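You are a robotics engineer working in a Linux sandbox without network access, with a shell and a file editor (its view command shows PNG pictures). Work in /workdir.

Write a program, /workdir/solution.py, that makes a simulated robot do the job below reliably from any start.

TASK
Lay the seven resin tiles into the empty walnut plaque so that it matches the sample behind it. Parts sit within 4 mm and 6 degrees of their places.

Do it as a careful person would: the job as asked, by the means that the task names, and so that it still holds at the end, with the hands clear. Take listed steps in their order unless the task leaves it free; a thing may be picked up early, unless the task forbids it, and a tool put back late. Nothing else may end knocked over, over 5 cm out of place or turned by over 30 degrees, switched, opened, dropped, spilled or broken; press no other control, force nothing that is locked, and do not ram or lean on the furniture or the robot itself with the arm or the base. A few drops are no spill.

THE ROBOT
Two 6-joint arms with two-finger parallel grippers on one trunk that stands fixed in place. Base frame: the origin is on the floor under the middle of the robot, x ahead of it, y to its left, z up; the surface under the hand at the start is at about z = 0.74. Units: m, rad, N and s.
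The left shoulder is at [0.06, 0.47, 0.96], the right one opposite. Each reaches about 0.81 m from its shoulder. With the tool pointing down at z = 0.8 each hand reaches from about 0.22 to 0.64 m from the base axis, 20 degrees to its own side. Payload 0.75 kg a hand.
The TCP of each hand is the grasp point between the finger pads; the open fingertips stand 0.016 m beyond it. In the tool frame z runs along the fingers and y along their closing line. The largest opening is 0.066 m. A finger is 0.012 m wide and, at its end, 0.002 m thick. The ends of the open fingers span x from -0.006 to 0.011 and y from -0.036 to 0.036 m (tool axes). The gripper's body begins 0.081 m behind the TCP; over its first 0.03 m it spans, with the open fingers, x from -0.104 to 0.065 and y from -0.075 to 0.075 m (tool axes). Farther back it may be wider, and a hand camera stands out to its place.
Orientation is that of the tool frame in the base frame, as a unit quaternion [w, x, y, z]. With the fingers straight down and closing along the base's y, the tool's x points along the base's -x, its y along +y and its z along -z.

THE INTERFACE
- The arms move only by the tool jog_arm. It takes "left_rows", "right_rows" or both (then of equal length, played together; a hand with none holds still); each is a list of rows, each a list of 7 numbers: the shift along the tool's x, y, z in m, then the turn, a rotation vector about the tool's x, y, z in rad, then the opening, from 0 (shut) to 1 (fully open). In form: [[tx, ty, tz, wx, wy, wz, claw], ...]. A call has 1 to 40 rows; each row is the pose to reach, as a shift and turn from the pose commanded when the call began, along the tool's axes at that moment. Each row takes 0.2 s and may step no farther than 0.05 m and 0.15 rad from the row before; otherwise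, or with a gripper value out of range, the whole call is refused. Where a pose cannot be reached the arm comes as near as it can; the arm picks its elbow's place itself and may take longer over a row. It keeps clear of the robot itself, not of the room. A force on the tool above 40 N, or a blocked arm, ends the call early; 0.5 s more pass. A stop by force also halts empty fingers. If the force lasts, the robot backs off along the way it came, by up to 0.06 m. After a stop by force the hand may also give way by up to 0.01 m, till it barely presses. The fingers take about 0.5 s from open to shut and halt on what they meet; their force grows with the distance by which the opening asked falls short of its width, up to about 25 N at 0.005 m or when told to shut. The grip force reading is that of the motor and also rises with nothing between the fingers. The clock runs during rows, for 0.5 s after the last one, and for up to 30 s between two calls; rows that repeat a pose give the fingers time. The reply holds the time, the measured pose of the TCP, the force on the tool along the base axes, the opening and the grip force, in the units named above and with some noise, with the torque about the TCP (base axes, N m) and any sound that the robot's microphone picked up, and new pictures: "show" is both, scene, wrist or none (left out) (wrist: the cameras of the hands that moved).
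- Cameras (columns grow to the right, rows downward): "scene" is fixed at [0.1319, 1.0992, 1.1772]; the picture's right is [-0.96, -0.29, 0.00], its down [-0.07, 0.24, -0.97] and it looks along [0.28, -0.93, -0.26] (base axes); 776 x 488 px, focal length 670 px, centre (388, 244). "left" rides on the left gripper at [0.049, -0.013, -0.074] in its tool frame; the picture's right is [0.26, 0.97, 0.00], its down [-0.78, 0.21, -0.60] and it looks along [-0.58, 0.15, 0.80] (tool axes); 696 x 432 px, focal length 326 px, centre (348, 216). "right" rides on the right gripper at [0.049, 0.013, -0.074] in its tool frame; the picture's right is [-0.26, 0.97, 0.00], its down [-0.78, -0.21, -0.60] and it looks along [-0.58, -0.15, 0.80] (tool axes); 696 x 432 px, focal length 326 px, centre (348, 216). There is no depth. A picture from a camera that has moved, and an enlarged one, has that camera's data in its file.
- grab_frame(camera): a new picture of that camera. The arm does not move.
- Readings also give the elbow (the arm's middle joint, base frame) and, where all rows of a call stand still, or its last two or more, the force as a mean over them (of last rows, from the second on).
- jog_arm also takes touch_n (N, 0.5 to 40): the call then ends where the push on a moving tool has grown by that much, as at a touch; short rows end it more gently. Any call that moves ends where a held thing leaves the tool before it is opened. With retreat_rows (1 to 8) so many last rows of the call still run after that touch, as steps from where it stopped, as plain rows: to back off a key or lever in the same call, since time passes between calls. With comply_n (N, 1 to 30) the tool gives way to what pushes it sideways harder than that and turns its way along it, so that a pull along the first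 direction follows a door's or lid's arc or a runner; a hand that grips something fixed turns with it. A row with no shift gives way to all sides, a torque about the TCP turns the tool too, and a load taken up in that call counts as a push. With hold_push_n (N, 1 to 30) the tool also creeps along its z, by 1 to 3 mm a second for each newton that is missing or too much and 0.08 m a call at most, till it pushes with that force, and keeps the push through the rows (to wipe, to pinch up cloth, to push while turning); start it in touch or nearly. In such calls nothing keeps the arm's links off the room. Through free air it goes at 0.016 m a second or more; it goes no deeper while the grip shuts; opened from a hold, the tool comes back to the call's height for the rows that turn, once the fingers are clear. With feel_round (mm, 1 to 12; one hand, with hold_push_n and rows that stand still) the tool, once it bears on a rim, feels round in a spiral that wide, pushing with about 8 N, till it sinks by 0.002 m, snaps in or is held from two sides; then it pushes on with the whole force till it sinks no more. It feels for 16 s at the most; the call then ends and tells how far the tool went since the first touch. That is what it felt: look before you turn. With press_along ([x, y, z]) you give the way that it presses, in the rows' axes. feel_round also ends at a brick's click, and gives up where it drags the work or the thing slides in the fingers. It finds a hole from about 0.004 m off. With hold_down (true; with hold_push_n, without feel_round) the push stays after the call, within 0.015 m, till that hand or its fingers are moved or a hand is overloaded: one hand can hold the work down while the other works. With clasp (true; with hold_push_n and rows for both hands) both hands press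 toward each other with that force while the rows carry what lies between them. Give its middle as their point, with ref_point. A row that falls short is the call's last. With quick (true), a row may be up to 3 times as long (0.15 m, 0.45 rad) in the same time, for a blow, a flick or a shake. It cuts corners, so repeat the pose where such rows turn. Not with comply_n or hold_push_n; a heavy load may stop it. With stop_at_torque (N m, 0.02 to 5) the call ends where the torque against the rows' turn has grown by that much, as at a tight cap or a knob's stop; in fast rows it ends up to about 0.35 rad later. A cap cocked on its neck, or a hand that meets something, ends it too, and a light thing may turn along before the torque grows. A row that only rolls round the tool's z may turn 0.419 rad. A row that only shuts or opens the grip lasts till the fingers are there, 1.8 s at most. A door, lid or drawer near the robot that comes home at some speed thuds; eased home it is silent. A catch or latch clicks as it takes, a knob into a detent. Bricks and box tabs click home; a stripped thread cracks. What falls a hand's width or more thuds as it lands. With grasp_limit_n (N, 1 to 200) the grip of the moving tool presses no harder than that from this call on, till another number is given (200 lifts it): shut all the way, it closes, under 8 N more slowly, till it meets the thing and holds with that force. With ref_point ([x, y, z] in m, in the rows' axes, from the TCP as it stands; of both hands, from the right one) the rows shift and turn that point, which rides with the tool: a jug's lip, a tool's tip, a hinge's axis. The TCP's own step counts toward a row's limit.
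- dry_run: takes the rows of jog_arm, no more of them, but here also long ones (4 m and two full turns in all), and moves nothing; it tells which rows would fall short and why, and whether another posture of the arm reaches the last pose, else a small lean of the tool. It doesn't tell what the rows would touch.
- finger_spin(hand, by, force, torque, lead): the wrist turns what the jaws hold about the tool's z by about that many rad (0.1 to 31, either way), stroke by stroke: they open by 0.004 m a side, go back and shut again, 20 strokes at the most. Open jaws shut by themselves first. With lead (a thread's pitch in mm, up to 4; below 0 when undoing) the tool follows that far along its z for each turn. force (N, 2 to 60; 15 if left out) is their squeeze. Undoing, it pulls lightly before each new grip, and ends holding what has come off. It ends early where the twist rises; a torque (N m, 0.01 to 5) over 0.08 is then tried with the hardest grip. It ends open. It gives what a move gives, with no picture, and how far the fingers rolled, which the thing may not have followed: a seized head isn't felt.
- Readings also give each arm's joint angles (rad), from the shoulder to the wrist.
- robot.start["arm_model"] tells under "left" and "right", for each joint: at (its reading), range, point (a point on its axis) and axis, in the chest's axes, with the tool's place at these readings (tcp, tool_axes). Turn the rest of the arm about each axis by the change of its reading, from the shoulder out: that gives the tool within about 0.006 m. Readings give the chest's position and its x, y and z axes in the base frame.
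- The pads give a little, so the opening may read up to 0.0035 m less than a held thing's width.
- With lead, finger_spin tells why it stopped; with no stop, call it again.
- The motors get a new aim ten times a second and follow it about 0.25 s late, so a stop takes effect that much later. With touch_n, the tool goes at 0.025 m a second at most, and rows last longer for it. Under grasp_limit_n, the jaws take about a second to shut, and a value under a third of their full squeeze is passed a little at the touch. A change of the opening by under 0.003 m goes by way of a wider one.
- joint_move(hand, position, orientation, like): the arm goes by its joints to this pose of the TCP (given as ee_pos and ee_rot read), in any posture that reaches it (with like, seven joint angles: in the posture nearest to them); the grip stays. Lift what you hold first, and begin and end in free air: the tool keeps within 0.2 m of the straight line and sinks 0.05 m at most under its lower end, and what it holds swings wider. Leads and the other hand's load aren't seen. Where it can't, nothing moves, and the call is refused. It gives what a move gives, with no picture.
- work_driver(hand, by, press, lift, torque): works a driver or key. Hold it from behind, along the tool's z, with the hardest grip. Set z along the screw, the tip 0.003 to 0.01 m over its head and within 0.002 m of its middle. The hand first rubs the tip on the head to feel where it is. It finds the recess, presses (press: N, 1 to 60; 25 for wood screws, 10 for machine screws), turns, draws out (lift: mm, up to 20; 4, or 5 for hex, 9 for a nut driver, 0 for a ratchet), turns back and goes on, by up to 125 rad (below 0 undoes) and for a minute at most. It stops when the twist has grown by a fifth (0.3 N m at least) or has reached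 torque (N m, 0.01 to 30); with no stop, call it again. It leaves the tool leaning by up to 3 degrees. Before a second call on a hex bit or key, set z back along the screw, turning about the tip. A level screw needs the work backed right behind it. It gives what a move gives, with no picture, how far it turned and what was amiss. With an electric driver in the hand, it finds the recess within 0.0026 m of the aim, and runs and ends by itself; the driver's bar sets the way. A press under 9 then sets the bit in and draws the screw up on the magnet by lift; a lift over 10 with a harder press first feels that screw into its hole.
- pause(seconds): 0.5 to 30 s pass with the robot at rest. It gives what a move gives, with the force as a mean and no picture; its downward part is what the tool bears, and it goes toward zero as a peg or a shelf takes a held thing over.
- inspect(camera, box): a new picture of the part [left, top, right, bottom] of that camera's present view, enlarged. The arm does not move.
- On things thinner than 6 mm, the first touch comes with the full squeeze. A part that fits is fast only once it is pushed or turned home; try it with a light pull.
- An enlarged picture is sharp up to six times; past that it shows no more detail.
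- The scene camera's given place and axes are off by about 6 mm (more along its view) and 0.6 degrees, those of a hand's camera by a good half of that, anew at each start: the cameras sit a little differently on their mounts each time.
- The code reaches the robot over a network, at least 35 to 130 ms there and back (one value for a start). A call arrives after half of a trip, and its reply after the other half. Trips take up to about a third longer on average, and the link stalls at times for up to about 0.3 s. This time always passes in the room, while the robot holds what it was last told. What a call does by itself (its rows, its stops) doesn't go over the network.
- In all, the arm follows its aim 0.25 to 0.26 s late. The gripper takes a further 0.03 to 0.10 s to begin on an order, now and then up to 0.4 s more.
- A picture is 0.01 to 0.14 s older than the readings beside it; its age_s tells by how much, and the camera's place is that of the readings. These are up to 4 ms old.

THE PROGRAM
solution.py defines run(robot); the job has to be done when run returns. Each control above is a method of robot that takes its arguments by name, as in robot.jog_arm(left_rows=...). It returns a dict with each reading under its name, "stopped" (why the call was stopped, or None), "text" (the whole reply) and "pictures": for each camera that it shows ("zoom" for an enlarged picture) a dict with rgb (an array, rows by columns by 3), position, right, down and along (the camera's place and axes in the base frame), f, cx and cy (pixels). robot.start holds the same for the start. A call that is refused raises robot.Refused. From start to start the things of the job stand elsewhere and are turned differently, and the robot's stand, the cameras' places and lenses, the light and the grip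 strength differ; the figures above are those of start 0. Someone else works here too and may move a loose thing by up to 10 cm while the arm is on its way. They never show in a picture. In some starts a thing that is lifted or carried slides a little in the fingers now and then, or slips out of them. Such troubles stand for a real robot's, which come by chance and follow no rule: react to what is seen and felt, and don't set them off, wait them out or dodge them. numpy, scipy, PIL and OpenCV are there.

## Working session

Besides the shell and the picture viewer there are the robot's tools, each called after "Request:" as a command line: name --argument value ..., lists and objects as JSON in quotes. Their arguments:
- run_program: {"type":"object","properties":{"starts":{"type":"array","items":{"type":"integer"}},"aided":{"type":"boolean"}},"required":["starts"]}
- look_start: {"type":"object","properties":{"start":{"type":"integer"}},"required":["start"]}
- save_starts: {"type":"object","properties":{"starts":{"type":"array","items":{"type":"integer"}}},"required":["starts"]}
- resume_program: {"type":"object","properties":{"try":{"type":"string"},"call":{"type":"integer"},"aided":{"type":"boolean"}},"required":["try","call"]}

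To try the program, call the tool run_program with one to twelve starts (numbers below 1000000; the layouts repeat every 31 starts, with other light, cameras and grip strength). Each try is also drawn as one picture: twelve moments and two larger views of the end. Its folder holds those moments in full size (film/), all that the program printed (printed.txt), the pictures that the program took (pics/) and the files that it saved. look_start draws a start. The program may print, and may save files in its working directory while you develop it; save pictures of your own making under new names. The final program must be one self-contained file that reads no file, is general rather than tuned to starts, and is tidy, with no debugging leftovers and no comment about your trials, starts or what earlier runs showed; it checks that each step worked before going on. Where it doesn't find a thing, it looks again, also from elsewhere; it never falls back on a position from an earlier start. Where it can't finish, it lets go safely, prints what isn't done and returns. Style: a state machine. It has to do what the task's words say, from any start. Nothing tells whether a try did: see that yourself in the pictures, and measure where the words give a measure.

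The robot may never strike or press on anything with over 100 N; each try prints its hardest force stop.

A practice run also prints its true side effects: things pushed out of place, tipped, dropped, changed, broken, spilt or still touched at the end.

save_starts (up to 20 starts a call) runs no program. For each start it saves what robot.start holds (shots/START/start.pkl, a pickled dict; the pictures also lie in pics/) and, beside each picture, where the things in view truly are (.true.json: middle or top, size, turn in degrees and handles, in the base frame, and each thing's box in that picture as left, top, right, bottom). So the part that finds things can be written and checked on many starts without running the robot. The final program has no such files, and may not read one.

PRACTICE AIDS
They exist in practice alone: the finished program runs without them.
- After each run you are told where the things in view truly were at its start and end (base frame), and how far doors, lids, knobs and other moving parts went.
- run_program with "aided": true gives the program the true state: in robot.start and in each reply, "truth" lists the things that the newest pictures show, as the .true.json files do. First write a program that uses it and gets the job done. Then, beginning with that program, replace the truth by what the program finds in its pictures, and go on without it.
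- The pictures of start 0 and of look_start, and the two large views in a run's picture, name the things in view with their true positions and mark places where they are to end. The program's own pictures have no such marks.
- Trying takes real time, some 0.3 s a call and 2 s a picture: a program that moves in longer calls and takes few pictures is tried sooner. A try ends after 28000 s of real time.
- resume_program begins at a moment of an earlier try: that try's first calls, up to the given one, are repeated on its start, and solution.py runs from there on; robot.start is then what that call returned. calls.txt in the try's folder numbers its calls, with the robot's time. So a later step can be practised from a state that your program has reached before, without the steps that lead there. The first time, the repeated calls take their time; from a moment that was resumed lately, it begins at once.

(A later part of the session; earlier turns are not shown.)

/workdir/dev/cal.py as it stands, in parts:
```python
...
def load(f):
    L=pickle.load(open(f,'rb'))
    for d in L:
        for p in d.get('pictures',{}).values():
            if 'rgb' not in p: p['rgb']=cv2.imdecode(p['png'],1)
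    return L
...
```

View /tmp/a.png

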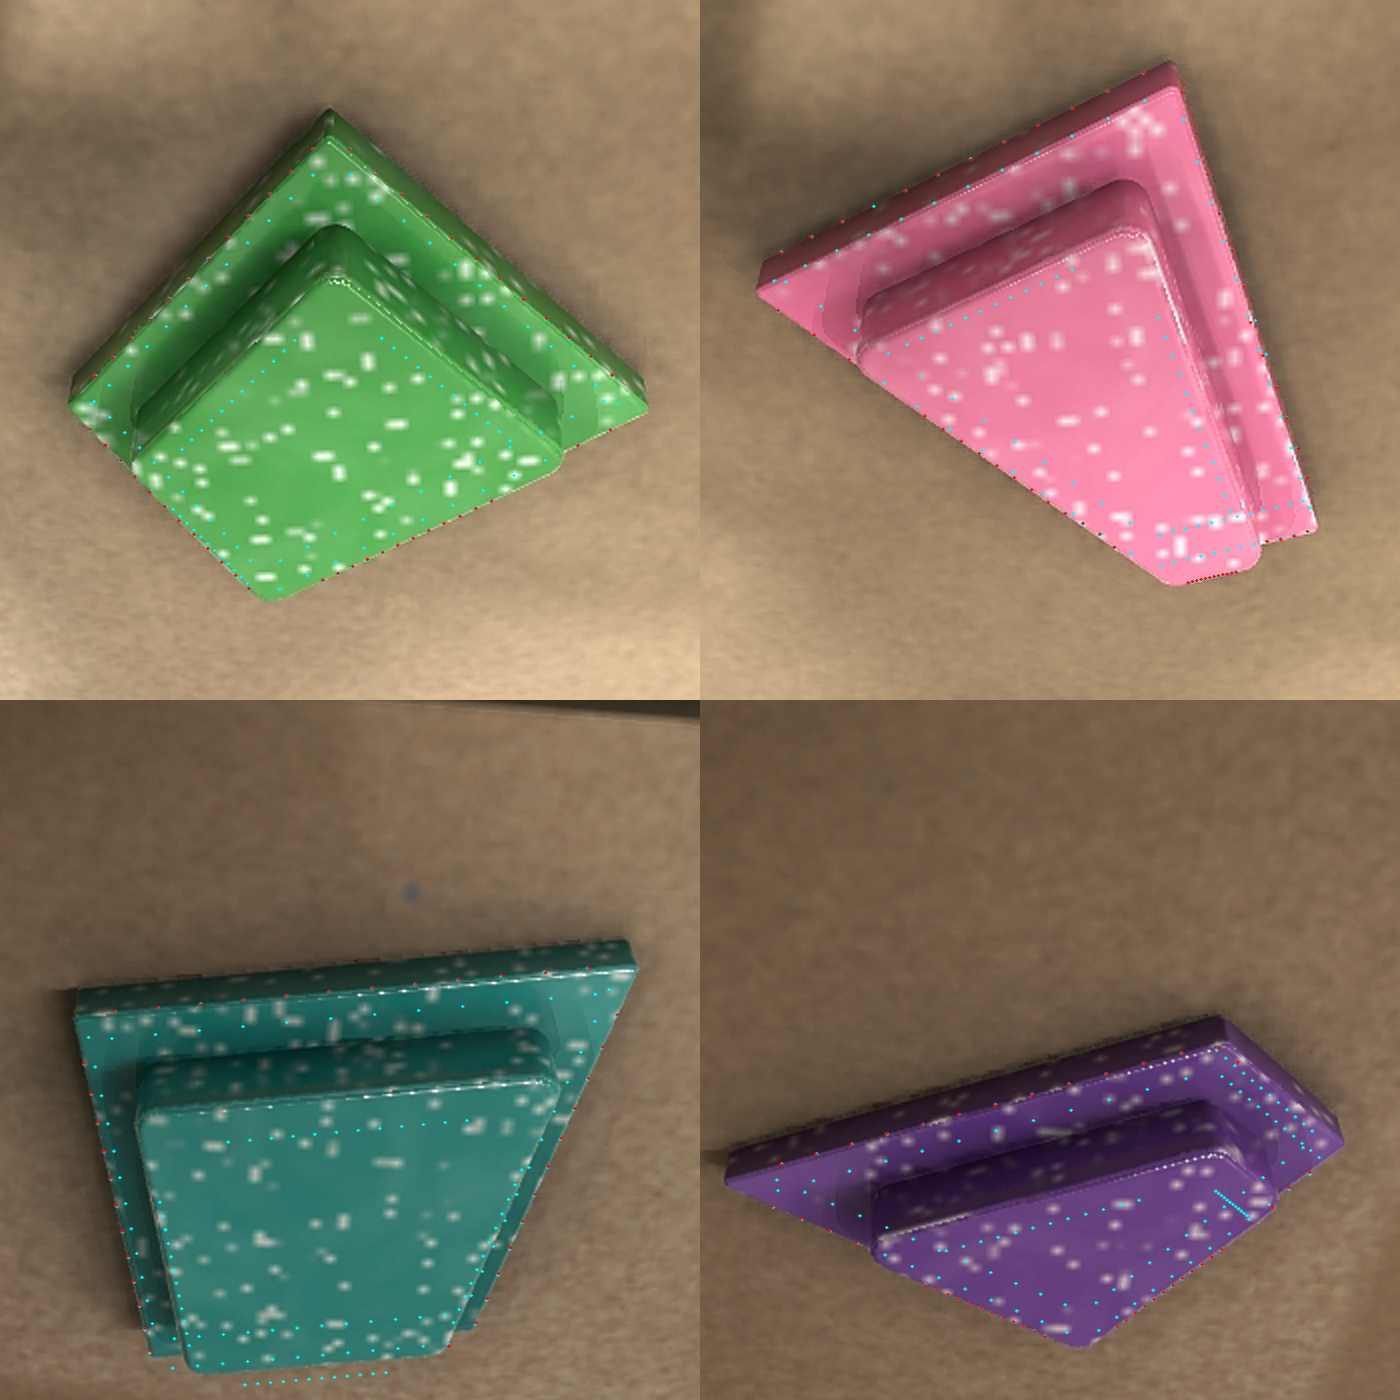

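```bash
cd /workdir; ls -la . dev runs; cat dev/base.py; cat dev/cal.py
```

```text
.:
total 36
drwxr-xr-x  7 agent agent 4096 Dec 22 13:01 .
drwxr-xr-x 22 root  root  4096 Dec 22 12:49 ..
drwxr-xr-x  2 agent agent 4096 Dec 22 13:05 dev
drwxr-xr-x  2 agent agent 4096 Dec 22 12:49 pics
drwxr-xr-x  6 agent agent 4096 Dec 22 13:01 runs
drwxr-xr-x 35 agent agent 4096 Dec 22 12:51 shots
-rw-r--r--  1 agent agent 5967 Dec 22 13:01 solution.py
drwxr-xr-x  3 agent agent 4096 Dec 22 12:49 start0

dev:
total 44148
drwxr-xr-x 2 agent agent     4096 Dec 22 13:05 .
drwxr-xr-x 7 agent agent     4096 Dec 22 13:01 ..
-rw-r--r-- 1 agent agent     8283 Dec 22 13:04 ba18.pkl
-rw-r--r-- 1 agent agent     4544 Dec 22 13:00 base.py
-rw-r--r-- 1 agent agent     1353 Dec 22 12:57 c1.py
-rw-r--r-- 1 agent agent     4212 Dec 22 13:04 c2.py
-rw-r--r-- 1 agent agent      865 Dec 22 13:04 c3.py
-rw-r--r-- 1 agent agent     1458 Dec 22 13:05 c4.py
-rw-r--r-- 1 agent agent     6478 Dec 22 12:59 cal.py
-rw-r--r-- 1 agent agent 30182742 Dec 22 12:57 cal18.pkl
-rw-r--r-- 1 agent agent 14959126 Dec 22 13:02 cal18b.pkl
-rw-r--r-- 1 agent agent      378 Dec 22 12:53 mont.py

runs:
total 24
drwxr-xr-x 6 agent agent 4096 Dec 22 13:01 .
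drwxr-xr-x 7 agent agent 4096 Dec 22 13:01 ..
drwxr-xr-x 4 agent agent 4096 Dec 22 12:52 004_start0
drwxr-xr-x 4 agent agent 4096 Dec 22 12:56 005_start18
drwxr-xr-x 4 agent agent 4096 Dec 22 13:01 006_start18
drwxr-xr-x 4 agent agent 4096 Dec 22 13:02 007_start18
import cv2, numpy as np, pickle, time
from scipy.spatial.transform import Rotation as Rot

def q2R(q): return Rot.from_quat([q[1],q[2],q[3],q[0]]).as_matrix()
DOWN=np.diag([-1.,1,-1])
def Rz(a): return Rot.from_rotvec([0,0,a]).as_matrix()
def Ry(a): return Rot.from_rotvec([0,a,0]).as_matrix()
def Rx(a): return Rot.from_rotvec([a,0,0]).as_matrix()
LOG=[]
def log(tag,r,**k):
    d={a:b for a,b in r.items() if a!='text'}; d['pictures']={c:{**{a:b for a,b in p.items() if a!='rgb'},'png':cv2.imencode('.png',p['rgb'])[1]} for c,p in d.get('pictures',{}).items()}; d['tag']=tag; d.update(k); LOG.append(d)
class Arm:
    def __init__(s,robot,side):
        s.r=robot; s.side=side; s.last=robot.start
        s.cp=np.array(robot.start[side+'_ee_pos'],float); s.cR=q2R(robot.start[side+'_ee_rot']); s.g=1.0
    @property
    def p(s): return np.array(s.last[s.side+'_ee_pos'],float)
    @property
    def R(s): return q2R(s.last[s.side+'_ee_rot'])
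    def go(s,p,R=None,g=None,step=0.04,hold=0,tag='',**kw):
        p=np.array(p,float); R=s.cR if R is None else R; g=s.g if g is None else g
        d=s.cR.T@(p-s.cp); w=Rot.from_matrix(s.cR.T@R).as_rotvec()
        n=max(1,int(np.ceil(max(np.linalg.norm(d)/step,np.linalg.norm(w)/0.13))))
        rows=[[*(d*i/n),*(w*i/n),g] for i in range(1,n+1)]
        rows+= [rows[-1]]*hold
        rows=[[float(x) for x in r] for r in rows]
        s.last=s.r.jog_arm(**{s.side+'_rows':rows},**kw)
        s.cp,s.cR,s.g=p,R,g
        e=Rot.from_matrix(s.R@R.T).as_rotvec()
        print(tag,s.side,'t',s.last['time_s'],'cmd',p.round(4),'err mm',((s.p-p)*1e3).round(1),'deg',np.degrees(e).round(2),'F',s.last[s.side+'_ft_force'],'gap',s.last[s.side+'_finger_gap'],'q',s.last[s.side+'_joint angles'],s.last['stopped'])
        log(tag,s.last,cp=p,cR=R,side=s.side)
        return s.last

UP=np.hypot(0.3,0.05955); UPA=np.arctan2(0.05955,0.3); FORE=0.3; HAND=0.1998
def shoulder(side): return np.array([0.06,0.47 if side=='left' else -0.47,0.96])
def fk(side,q):
    s=-1 if side=='left' else 1
    R=Rz(s*q[0])@Ry(q[1]); p=shoulder(side)+R@[0.05955,0,0.3]
    R=R@Ry(q[2]); p=p+R@[0,0,FORE]
    R=R@Rz(s*q[3])@Ry(q[4])@Rz(s*q[5])
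    return p+R@[0,0,HAND],R
def ik(side,p,R):
    s=-1 if side=='left' else 1
    w=p-HAND*R[:,2]-shoulder(side); a=np.arctan2(w[1],w[0]); d=np.linalg.norm(w)
    if d>0.603: return None
    e=np.arccos((d*d-UP*UP-FORE*FORE)/(2*UP*FORE))
    q1=np.arctan2(np.hypot(w[0],w[1]),w[2])-np.arctan2(FORE*np.sin(e),UP+FORE*np.cos(e))-UPA
    q2=e+UPA
    M=(Rz(a)@Ry(q1+q2)).T@R
    q=np.array([s*a,q1,q2,s*np.arctan2(M[1,2],M[0,2]),np.arccos(M[2,2]),s*np.arctan2(M[2,1],-M[2,0])])
    return q
def ori(psi,t): return Rz(np.radians(psi))@Ry(np.radians(t))@DOWN
def goj(A,p,R,**kw):
    """joint-interpolated"""
    q0=ik(A.side,A.cp,A.cR); q1=ik(A.side,np.array(p,float),R)
    assert q1 is not None and abs(q1[5])<3.04 and q1[4]<2.18,(p,q1)
    return goq(A,q0,q1,**kw)
def goq(A,q0,q1,g=None,hold=0,tag='',n=1,**kw):
    g=A.g if g is None else g
    while True:
        P=[fk(A.side,q0+(q1-q0)*i/n) for i in range(n+1)]
        if all(np.linalg.norm(a[0]-b[0])<0.035 and Rot.from_matrix(a[1].T@b[1]).magnitude()<0.13 for a,b in zip(P,P[1:])): break
        n+=1
    P=P[1:]+[P[-1]]*hold
    while P:
        C,P=P[:16],P[16:]
        rows=[[float(x) for x in (*(A.cR.T@(p-A.cp)),*Rot.from_matrix(A.cR.T@R).as_rotvec(),g)] for p,R in C]
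        A.last=A.r.jog_arm(**{A.side+'_rows':rows},**({} if P else kw))
        A.cp,A.cR=C[-1]; A.g=g
    s=A;p,R=A.cp,A.cR
    e=Rot.from_matrix(s.R@R.T).as_rotvec()
    qm=np.delete(s.last[s.side+'_joint angles'],2)
    print(tag,s.side,'t',s.last['time_s'],'cmd',p.round(4),'err mm',((s.p-p)*1e3).round(1),'deg',np.degrees(e).round(2),'F',s.last[s.side+'_ft_force'],'dq',((qm-q1)*1e3).round(0),s.last['stopped'])
    log(tag,s.last,cp=p,cR=R,side=s.side,cq=q1)
    return s.last
def proj(pic,P):
    d=np.asarray(P,float)-pic['position']; z=d@pic['along']
    return np.stack([pic['cx']+pic['f']*(d@pic['right'])/z,pic['cy']+pic['f']*(d@pic['down'])/z],-1)
def zoom(A,uv,k,tag,cam=None):
    w,h=696/k,432/k; x=float(np.clip(uv[0]-w/2,0,696-w)); y=float(np.clip(uv[1]-h/2,0,432-h))
    r=A.r.inspect(camera=cam or A.side,box=[int(x),int(y),int(x+w),int(y+h)]); log(tag,r,side=A.side); return r
def camT(side):
    s=-1 if side=='left' else 1
    return np.array([0.049,0.013*s,-0.074])
def view(A,P,R,dist,aim=(-0.01,0,0.016),**kw):
    c=camT(A.side); d=np.array(aim)-c; d/=np.linalg.norm(d)
    return goj(A,np.array(P)-R@(c+d*dist),R,**kw)
import pickle,cv2,numpy as np,sys
sys.path.insert(0,'/workdir/dev')
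from base import *
from scipy.optimize import least_squares
from scipy.ndimage import gaussian_filter1d
def load(f):
    L=pickle.load(open(f,'rb'))
    for d in L:
        for p in d.get('pictures',{}).values():
            if 'rgb' not in p: p['rgb']=cv2.imdecode(p['png'],1)
    return L
def T4(R,p):
    T=np.eye(4);T[:3,:3]=R;T[:3,3]=p;return T
def camof(p):
    return T4(Rot.from_matrix(np.stack([p['right'],p['down'],p['along']],1)).as_matrix(),p['position'])
def ex(v): return T4(Rot.from_rotvec(v[3:6]).as_matrix(),v[:3])
def ap(T,P): return P@T[:3,:3].T+T[:3,3]
def pr(p,C,P):
    d=(P-C[:3,3])@C[:3,:3]
    return np.stack([p['cx']-.5+p['f']*d[...,0]/d[...,2],p['cy']-.5+p['f']*d[...,1]/d[...,2]],-1)
def inset(P,d):
    e=np.roll(P,-1,0)-P; n=np.stack([e[:,1],-e[:,0]],1)/np.linalg.norm(e,axis=1)[:,None]; m=np.roll(n,1,0)
    d=np.broadcast_to(d,len(P))
    return P-np.linalg.solve(np.stack([n,m],1),np.stack([d,np.roll(d,1)],1)[...,None])[...,0]
def rect(a,b,cx=0): return np.array([[a+cx,b],[-a+cx,b],[-a+cx,-b],[a+cx,-b]])
def Z(P,z): return np.c_[P,np.full(len(P),z)]
def profiles(img,uv,t,r,h=3):
    n=np.stack([t[:,1],-t[:,0]],1); o=np.arange(-r,r+.01,.25); a=np.arange(-h,h+1)
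    X=uv[:,None,None]+o[None,:,None,None]*n[:,None,None]+a[None,None,:,None]*t[:,None,None]
    X=X.astype(np.float32).reshape(len(uv),-1,2)
    V=cv2.remap(img,X,None,cv2.INTER_LINEAR,borderMode=cv2.BORDER_REPLICATE).reshape(len(uv),len(o),len(a),-1).mean(2)
    return n,o,V
def fingers(img):
    m=((img.max(2)<62)&(img.max(2).astype(int)-img.min(2)<14)).astype(np.uint8)
    m=cv2.morphologyEx(m,cv2.MORPH_OPEN,np.ones((11,11)))
    return cv2.dilate(m,np.ones((21,21)))>0
def show(img,pts,k=2):
    im=cv2.resize(img,None,fx=k,fy=k,interpolation=cv2.INTER_CUBIC)
    for uv,c in pts:
        for u in uv: cv2.circle(im,tuple(np.round(((u+.5)*k-.5)*16).astype(int)),16,c,-1,cv2.LINE_AA,4)
    return im
def mont(ims,out,n=2):
    ims=list(ims)
    while len(ims)%n: ims.append(ims[0]*0)
    cv2.imwrite(out,np.vstack([np.hstack(ims[i:i+n]) for i in range(0,len(ims),n)])[...,::-1])
# plaque: g = pocket half x, half y, depth, label half x, half y, label centre x, outer half x, outer half y
G0=np.array([.057,.085,.006,.009,.045,-.0695,.082,.11])
def plaque_pts(g):
    out=[]
    for kind,(P,z) in enumerate(((rect(g[6],g[7]),0),(rect(g[0],g[1]),0),(rect(g[0],g[1]),-g[2]),(rect(g[3],g[4],g[5]),g[9] if len(g)>8 else .0003))):
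        for i in range(4):
            a,b=P[i],P[(i+1)%4]; n={0:24,1:20,2:20,3:(3 if i%2==0 else 12)}[kind]
            s=(np.arange(n)+1)/(n+1); t=(b-a)/np.linalg.norm(b-a)
            out.append(np.c_[a+s[:,None]*(b-a),np.full(n,z+(g[8] if len(g)>8 else 0)),np.tile([*t,0,kind],(n,1))])
    o=np.vstack(out); return o[:,:3],o[:,3:6],o[:,6].astype(int)
def plaque_meas(p,C,g,r):
    P,T,k=plaque_pts(g); uv=pr(p,C,P); t=pr(p,C,P+T*1e-4)-uv; t/=np.linalg.norm(t,axis=1)[:,None]
    N=np.c_[T[:,1],-T[:,0],T[:,2]]
    if 'fm' not in p: p['fm']=fingers(p['rgb']); p['fl']=np.log(p['rgb'].astype(np.float32)+30)
    nn=pr(p,C,P+N*1e-4)-uv; sg=np.sign(nn[:,0]*t[:,1]-nn[:,1]*t[:,0]); t*=sg[:,None]
    n,o,V=profiles(p['rgb'].astype(np.float32),uv,t,r)
    band=((pr(p,C,P+[0,0,.006])-uv)*n).sum(1)
    ok=(uv[:,0]>6)&(uv[:,0]<689)&(uv[:,1]>6)&(uv[:,1]<425)
    ui=np.clip(uv.round().astype(int),0,[695,431]); ok&=~p['fm'][ui[:,1],ui[:,0]]
    ok&=np.where((k==1)|(k==2),band>2.5,True)&np.where(k==0,band>0,True)
    D=gaussian_filter1d(V,3,axis=1,order=1,mode='nearest').mean(2)*4
    D*=np.array([1,1,-1,-1])[k][:,None]
    j=D.argmax(1); ok&=(j>1)&(j<len(o)-2)&(D.max(1)>2)
    return np.nonzero(ok)[0],(uv+o[j][:,None]*n)[ok],n[ok]
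def fit_cam(p,C,g,rs=(22,12,6,3,2.5)):
    P=plaque_pts(g)[0]
    for r in rs:
        i,m,n=plaque_meas(p,C,g,r)
        f=lambda v:np.r_[((pr(p,C@ex(v),P[i])-m)*n).sum(1),v[:3]/.02,v[3:]/.1]
        s=least_squares(f,np.zeros(6),loss='cauchy',f_scale=r/5,x_scale=.01); C=C@ex(s.x)
    return C,np.median(abs(s.fun)),len(i)
NAMES=['blue','teal','pink','purple','white','orange','green']
def layout(W=168,H=112,u1=58,au=118,av=56,ub=128,ut=106,vl=66,vm=44,vr=70,w0=24,w1=88,gap=.4):
    d=dict(blue=[(0,0),(u1,0),(u1,vm),(0,vl)],teal=[(0,vl),(u1,vm),(u1,H),(0,H)],pink=[(u1,0),(ub,0),(au,av),(u1,w0)],
      purple=[(u1,w1),(au,av),(ut,H),(u1,H)],white=[(u1,w0),(au,av),(u1,w1)],orange=[(ub,0),(W,0),(W,vr),(au,av)],green=[(au,av),(W,vr),(W,H),(ut,H)])
    return {k:inset(np.array([(v-H/2,W/2-u) for u,v in P],float),gap)/1e3 for k,P in d.items()}
def prism_planes(P,z0,z1):
    e=np.roll(P,-1,0)-P; n=np.stack([e[:,1],-e[:,0]],1)/np.linalg.norm(e,axis=1)[:,None]
    return np.vstack([Z(n,0),[0,0,1],[0,0,-1]]),np.r_[(n*P).sum(1),z1,-z0]
def hit(o,D,N,b):
    den=D@N.T; t=(b-N@o)/np.where(abs(den)<1e-12,1e-12,den)
    t0=np.where(den<0,t,-np.inf).max(1); t1=np.where(den>=0,t,np.inf).min(1)
    return np.where((t0<t1)&(t1>0),t0,np.inf)
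def tile_pts(P,h,ins,H):
    out=[]
    for kind,(Q,z,m) in enumerate(((P,0,.06),(P,h,.06),(inset(P,ins),H,.2))):
        for i in range(len(P)):
            a,b=Q[i],Q[(i+1)%len(P)]; n=12
            s=np.linspace(m,1-m,n); t=(b-a)/np.linalg.norm(b-a)
            out.append(np.c_[a+s[:,None]*(b-a),np.full(n,z),np.tile([*t,0,kind],(n,1))])
    o=np.vstack(out); return o[:,:3],o[:,3:6],o[:,6].astype(int)
def rays(p,C,uv):
    return np.c_[(uv-[p['cx']-.5,p['cy']-.5])/p['f'],np.ones(len(uv))]@C[:3,:3].T
COL=dict(blue=(-1,-.2,1.4),teal=(-1,.7,.5),pink=(.5,-1.2,.6),purple=(0,-1,1.1),white=(-.5,0,1),orange=(1,-.3,-1),green=(-.8,1.1,-.2))
def tile_meas(p,C,name,P,h,ins,H,r):
    X,T,k=tile_pts(P,h,ins,H); uv=pr(p,C,X); t=pr(p,C,X+T*1e-4)-uv; t/=np.linalg.norm(t,axis=1)[:,None]
    pl=[prism_planes(P,0,h),prism_planes(inset(P,ins),h,H)]
    cov=lambda u:np.isfinite(np.min([hit(C[:3,3],rays(p,C,u),*q) for q in pl],0))
    n=np.stack([t[:,1],-t[:,0]],1); a,b=cov(uv+.1*n),cov(uv-.1*n); t*=np.where(a,-1,1)[:,None]; ok=a!=b
    if 'fm' not in p: p['fm']=fingers(p['rgb'])
    n,o,V=profiles(p['rgb'].astype(np.float32),uv,t,r); ok&=~cov(uv+3*n)
    ok&=(uv[:,0]>6)&(uv[:,0]<689)&(uv[:,1]>6)&(uv[:,1]<425)&((X-C[:3,3])@C[:3,2]>0.02)
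    ui=np.clip(uv.round().astype(int),0,[695,431]); ok&=~p['fm'][ui[:,1],ui[:,0]]
    D=-gaussian_filter1d(V@COL[name],3,axis=1,order=1,mode='nearest')*4
    j=D.argmax(1); ok&=(j>1)&(j<len(o)-2)&(D.max(1)>5)
    return np.nonzero(ok)[0],(uv+o[j][:,None]*n)[ok],n[ok]
```

View /workdir/start0/pics/000_scene.png

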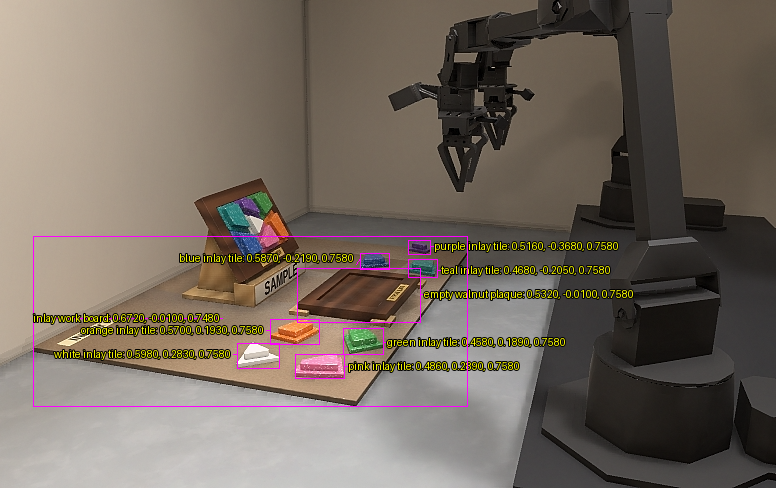

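```bash
cd /workdir; ls shots/0/pics; cat shots/0/pics/*scene*.true.json | head -60; python3 - <<'E'
import json,glob
for s in range(31):
    T={}
    for f in glob.glob(f'shots/{s}/pics/*.true.json'):
        d=json.load(open(f))
        for t in (d if isinstance(d,list) else d.get('things',d.get('truth'))):
            T[t['name']]=t
    if s==0: print(T)
E
cat dev/c4.py; cat dev/c2.py
```

```text
000_left.json
000_left.png
000_left.true.json
000_right.json
000_right.png
000_right.true.json
000_scene.json
000_scene.png
000_scene.true.json
{"time_s": 0.0, "things": [{"name": "green inlay tile", "centre": [0.458, 0.189, 0.758], "size": [0.061, 0.055, 0.018], "yaw": -60.0, "tilt": 0, "foot_top_z": [0.749, 0.767], "box": [343, 328, 383, 354]}, {"name": "pink inlay tile", "centre": [0.486, 0.289, 0.758], "size": [0.069, 0.055, 0.018], "yaw": -165.0, "tilt": 0, "foot_top_z": [0.749, 0.767], "box": [295, 354, 344, 378]}, {"name": "orange inlay tile", "centre": [0.57, 0.193, 0.758], "size": [0.049, 0.069, 0.018], "yaw": -25.0, "tilt": 0, "foot_top_z": [0.749, 0.767], "box": [270, 319, 319, 344]}, {"name": "white inlay tile", "centre": [0.598, 0.283, 0.758], "size": [0.059, 0.063, 0.018], "yaw": -50.0, "tilt": 0, "foot_top_z": [0.749, 0.767], "box": [237, 343, 279, 368]}, {"name": "teal inlay tile", "centre": [0.468, -0.205, 0.758], "size": [0.057, 0.067, 0.018], "yaw": -170.0, "tilt": 0, "foot_top_z": [0.749, 0.767], "box": [408, 259, 437, 277]}, {"name": "purple inlay tile", "centre": [0.516, -0.368, 0.758], "size": [0.059, 0.055, 0.018], "yaw": -16.0, "tilt": 0, "foot_top_z": [0.749, 0.767], "box": [408, 240, 430, 254]}, {"name": "blue inlay tile", "centre": [0.587, -0.219, 0.758], "size": [0.057, 0.065, 0.018], "yaw": -55.0, "tilt": 0, "foot_top_z": [0.749, 0.767], "box":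 [360, 253, 389, 269]}, {"name": "empty walnut plaque", "centre": [0.532, -0.01, 0.758], "size": [0.22, 0.164, 0.019], "yaw": -90.0, "tilt": 0, "foot_top_z": [0.749, 0.768], "box": [297, 268, 420, 322]}, {"name": "inlay work board", "centre": [0.672, -0.01, 0.748], "size": [0.74, 0.53, 0.017], "yaw": -90.0, "tilt": 0, "foot_top_z": [0.74, 0.757], "box": [33, 236, 467, 406]}]}{'green inlay tile': {'name': 'green inlay tile', 'centre': [0.458, 0.189, 0.758], 'size': [0.061, 0.055, 0.018], 'yaw': -60.0, 'tilt': 0, 'foot_top_z': [0.749, 0.767], 'box': [368, 154, 426, 205]}, 'pink inlay tile': {'name': 'pink inlay tile', 'centre': [0.486, 0.289, 0.758], 'size': [0.069, 0.055, 0.018], 'yaw': -165.0, 'tilt': 0, 'foot_top_z': [0.749, 0.767], 'box': [445, 199, 455, 224]}, 'orange inlay tile': {'name': 'orange inlay tile', 'centre': [0.57, 0.193, 0.758], 'size': [0.049, 0.069, 0.018], 'yaw': -25.0, 'tilt': 0, 'foot_top_z': [0.749, 0.767], 'box': [340, 228, 394, 271]}, 'white inlay tile': {'name': 'white inlay tile', 'centre': [0.598, 0.283, 0.758], 'size': [0.059, 0.063, 0.018], 'yaw': -50.0, 'tilt': 0, 'foot_top_z': [0.749, 0.767], 'box': [404, 254, 449, 287]}, 'teal inlay tile': {'name': 'teal inlay tile', 'centre': [0.468, -0.205, 0.758], 'size': [0.057, 0.067, 0.018], 'yaw': -170.0, 'tilt': 0, 'foot_top_z': [0.749, 0.767], 'box': [0, 61, 58, 114]}, 'purple inlay tile': {'name': 'purple inlay tile', 'centre': [0.516, -0.368, 0.758], 'size': [0.059, 0.055, 0.018], 'yaw': -16.0, 'tilt': 0, 'foot_top_z': [0.749, 0.767]}, 'blue inlay tile': {'name': 'blue inlay tile', 'centre': [0.587, -0.219, 0.758], 'size': [0.057, 0.065, 0.018], 'yaw': -55.0, 'tilt': 0, 'foot_top_z': [0.749, 0.767]}, 'empty walnut plaque': {'name': 'empty walnut plaque', 'centre': [0.532, -0.01, 0.758], 'size':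 [0.22, 0.164, 0.019], 'yaw': -90.0, 'tilt': 0, 'foot_top_z': [0.749, 0.768], 'box': [107, 101, 323, 263]}, 'inlay work board': {'name': 'inlay work board', 'centre': [0.672, -0.01, 0.748], 'size': [0.74, 0.53, 0.017], 'yaw': -90.0, 'tilt': 0, 'foot_top_z': [0.74, 0.757], 'box': [0, 21, 550, 388]}}
from cal import *
np.set_printoptions(linewidth=220,suppress=True)
L=load('/workdir/dev/cal18.pkl')
ids,Cs,poly,pose,sh,g=pickle.load(open('ba18.pkl','rb'))
TT=lambda v:T4(Rz(v[2]),[v[0],v[1],.749])
def mk(x):
    lay=layout(gap=x[3]*1e3); return {k:P-(P.max(0)+P.min(0))/2 for k,P in lay.items()}
V=[(L[i]['tag'],L[i+1]['pictures']['zoom'],np.linalg.inv(TT(pose[L[i]['tag']]))@C) for i,C in zip(ids,Cs) if L[i]['tag']!='plaque']
x=np.array([.0068,.0065,.0177,.0004])
for r in (8,5,3,3):
    po=mk(x); M=[tile_meas(p,C,k,po[k],*x[:3],r) for k,p,C in V]
    def f(y):
        po=mk(y);X={k:tile_pts(po[k],*y[:3])[0] for k in po}
        return np.concatenate([((pr(p,C@ex(y[4+6*j:10+6*j]),X[k][i])-m)*n).sum(1) for j,((k,p,C),(i,m,n)) in enumerate(zip(V,M))])
    s=least_squares(f,np.r_[x,np.zeros(6*len(V))],loss='cauchy',f_scale=r/6,x_scale=.01,max_nfev=15)
    x=s.x[:4];V=[(k,p,C@ex(s.x[4+6*j:10+6*j])) for j,(k,p,C) in enumerate(V)];print(x*1e3,np.median(abs(s.fun)))
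po=mk(x);ims=[]
for (k,p,C),(i,m,n) in zip(V,M):
    X=tile_pts(po[k],*x[:3])[0];e=((pr(p,C,X[i])-m)*n).sum(1);nv=len(po[k])
    A=TT(pose[k])@C;B=camof(p)
    print(k,((A-B)[:3,3]*1e3).round(1),np.degrees(Rot.from_matrix(A[:3,:3]@B[:3,:3].T).as_rotvec()).round(2),{f'{j//nv}.{j%nv}':float(np.median(e[i//12==j]).round(1)) for j in set(i//12)})
    ims.append(show(p['rgb'],[(pr(p,C,X),(0,255,255)),(m,(255,0,0))],2)[100:800,340:1040])
mont([ims[i] for i in (0,1,12,13)],'/tmp/a.png')
from cal import *
from scipy.sparse import lil_matrix
L=load('/workdir/dev/cal18.pkl')
PL=T4(np.eye(3),[.532,-.01,.768]); g=np.array([56.9,84.92,6.7,7.96,45.0,-69.45,82,110,0,1])/1e3
lay=layout(); tr={t['name'].split()[0]:t for t in L[0]['truth']}
poly={k:P-(P.max(0)+P.min(0))/2 for k,P in lay.items()}
pose0={k:np.array([*tr[k]['centre'][:2],np.radians(tr[k]['yaw']+90)]) for k in NAMES}
TT=lambda v:T4(Rz(v[2]),[v[0],v[1],.749])
ids=[i for i,d in enumerate(L) if d['tag'] in NAMES+['plaque']]
views=[[L[i]['pictures'][L[i]['side']]]+([L[i+1]['pictures']['zoom']] if L[i]['tag']!='plaque' else []) for i in ids]
Cs=[camof(v[0]) for v in views]
sh=np.r_[.0068,.0177,np.full(28,.0065)]; SH=lambda sh,k:(sh[0],sh[2+4*NAMES.index(k):][:len(poly[k])],sh[1]); pose=dict(pose0); lens=np.zeros(3)
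def meas(p,C,r):
    M={}
    for k in NAMES:
        m=tile_meas(p,np.linalg.inv(TT(pose[k]))@C,k,poly[k],*SH(sh,k),r)
        if len(m[0])>3: M[k]=m
    m=plaque_meas(p,np.linalg.inv(PL)@C,g,r)
    if len(m[0])>10: M['pl']=m
    return M
def world(poly,pose,sh,g): return {**{k:ap(TT(pose[k]),tile_pts(poly[k],*SH(sh,k))[0]) for k in NAMES},'pl':ap(PL,plaque_pts(g)[0])}
def res(p,C,M,W,l=(0,0)):
    o=[np.zeros(0)]; c=np.array([p['cx']-.5,p['cy']-.5])
    for k,(i,m,n) in M.items():
        uv=pr(p,C,W[k][i])-c; uv=uv*(1+l[0]+l[1]*(uv**2).sum(1,keepdims=True)/p['f']**2)+c
        o.append(((uv-m)*n).sum(1))
    return np.concatenate(o)
W=world(poly,pose,sh,g)
for k,v in enumerate(views):
    C=Cs[k];C0=C
    for r in (30,20,12,6,5,3):
        vv=v if r<10 else v[:1]
        Ms=[meas(p,C,r) for p in vv]
        def f(x):
            D=np.linalg.inv(C0)@C@ex(x)
            return np.concatenate([res(p,C@ex(x),M,W) for p,M in zip(vv,Ms)]+[D[:3,3]/.01*r/3,Rot.from_matrix(D[:3,:3]).as_rotvec()/.05*r/3])
        s=least_squares(f,np.zeros(6),loss='soft_l1',f_scale=r/5,x_scale=.01); C=C@ex(s.x)
    Cs[k]=C; 
nv=[len(poly[k]) for k in NAMES]
def pack(): return np.concatenate([poly[k].ravel() for k in NAMES]+[pose[k] for k in NAMES]+[sh,g[:6],g[8:],lens])
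def unpack(x):
    po={};i=0
    for k,n in zip(NAMES,nv): po[k]=x[i:i+2*n].reshape(-1,2); i+=2*n
    ps={k:x[i+3*j:i+3*j+3] for j,k in enumerate(NAMES)}; i+=21
    return po,ps,x[i:i+30],np.r_[x[i+30:i+36],.082,.11,x[i+36:i+38]],x[i+38:i+41]
x0=pack(); NG=len(x0)
for it,r in enumerate((14,10,8,6,4,3,3,3)):
    MM=[[meas(p,C,r) for p in v] for v,C in zip(views,Cs)]
    sig=np.r_[np.full(2*sum(nv),.003 if it>2 else 1e-6),np.tile([.001,.001,.01],7),np.full(38,.002 if it>3 else 1e-6),np.full(3,.1 if it==7 else 1e-6)]
    x=pack()
    for gn in range(4):
        def rv(k,C,W,l): return np.concatenate([res(p,C,M,W,(l[int(L[ids[k]]['side']=='right')],l[2])) for p,M in zip(views[k],MM[k])])
        u=unpack(x);W=world(*u[:4]); Ws=[]
        for j in range(NG):
            y=x.copy();y[j]+=1e-6;uu=unpack(y);Ws.append((world(*uu[:4]),uu[4]))
        N=NG+6*len(Cs);H=np.zeros((N,N));b=np.zeros(N);H[:NG,:NG]=np.diag(1/sig**2);b[:NG]=-(x-x0)/sig**2;R=[]
        for k,C in enumerate(Cs):
            e=rv(k,C,W,u[4]);R.append(e)
            J=np.stack([(rv(k,C,*w)-e)/1e-6 for w in Ws]+[(rv(k,C@ex(d),W,u[4])-e)/1e-6 for d in np.eye(6)*1e-6],1)
            w=1/(1+(e/(r/6))**2); ix=np.r_[:NG,NG+6*k:NG+6*k+6]
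            H[np.ix_(ix,ix)]+=J.T@(J*w[:,None]);b[ix]-=J.T@(w*e)
        d=np.linalg.solve(H+np.eye(N),b);x=x+d[:NG];Cs=[C@ex(d[NG+6*k:NG+6*k+6]) for k,C in enumerate(Cs)]
    poly,pose,sh,g,lens=unpack(x);R=np.concatenate(R)
    if it in (2,6,7): print('\n',np.median(abs(R)),np.log1p((R/.5)**2).sum(),(sh*1e3).round(1),(g*1e3).round(2),lens)
    if it==6:
        pickle.dump((ids,Cs,poly,pose,sh,g),open('ba18.pkl','wb'))
        for k in NAMES:
            c=(lay[k].max(0)+lay[k].min(0))/2;P=(poly[k]+c)*1e3
            print(k,np.c_[84-P[:,1],P[:,0]+56].round(1).tolist(),'len',np.linalg.norm(np.roll(P,-1,0)-P,axis=1).round(2),'model',(np.linalg.norm(np.roll(lay[k],-1,0)-lay[k],axis=1)*1e3).round(2),((pose[k]-pose0[k])*1e3).round(1))
        mont([show(views[k][1]['rgb'],[(pr(views[k][1],Cs[k],np.vstack([W[n] for n in NAMES])),(0,255,255))]+[(m[1],(255,0,0)) for m in MM[k][1].values()],1) for k in (1,2,3,4,23,24)],'/tmp/a.png',2)
```

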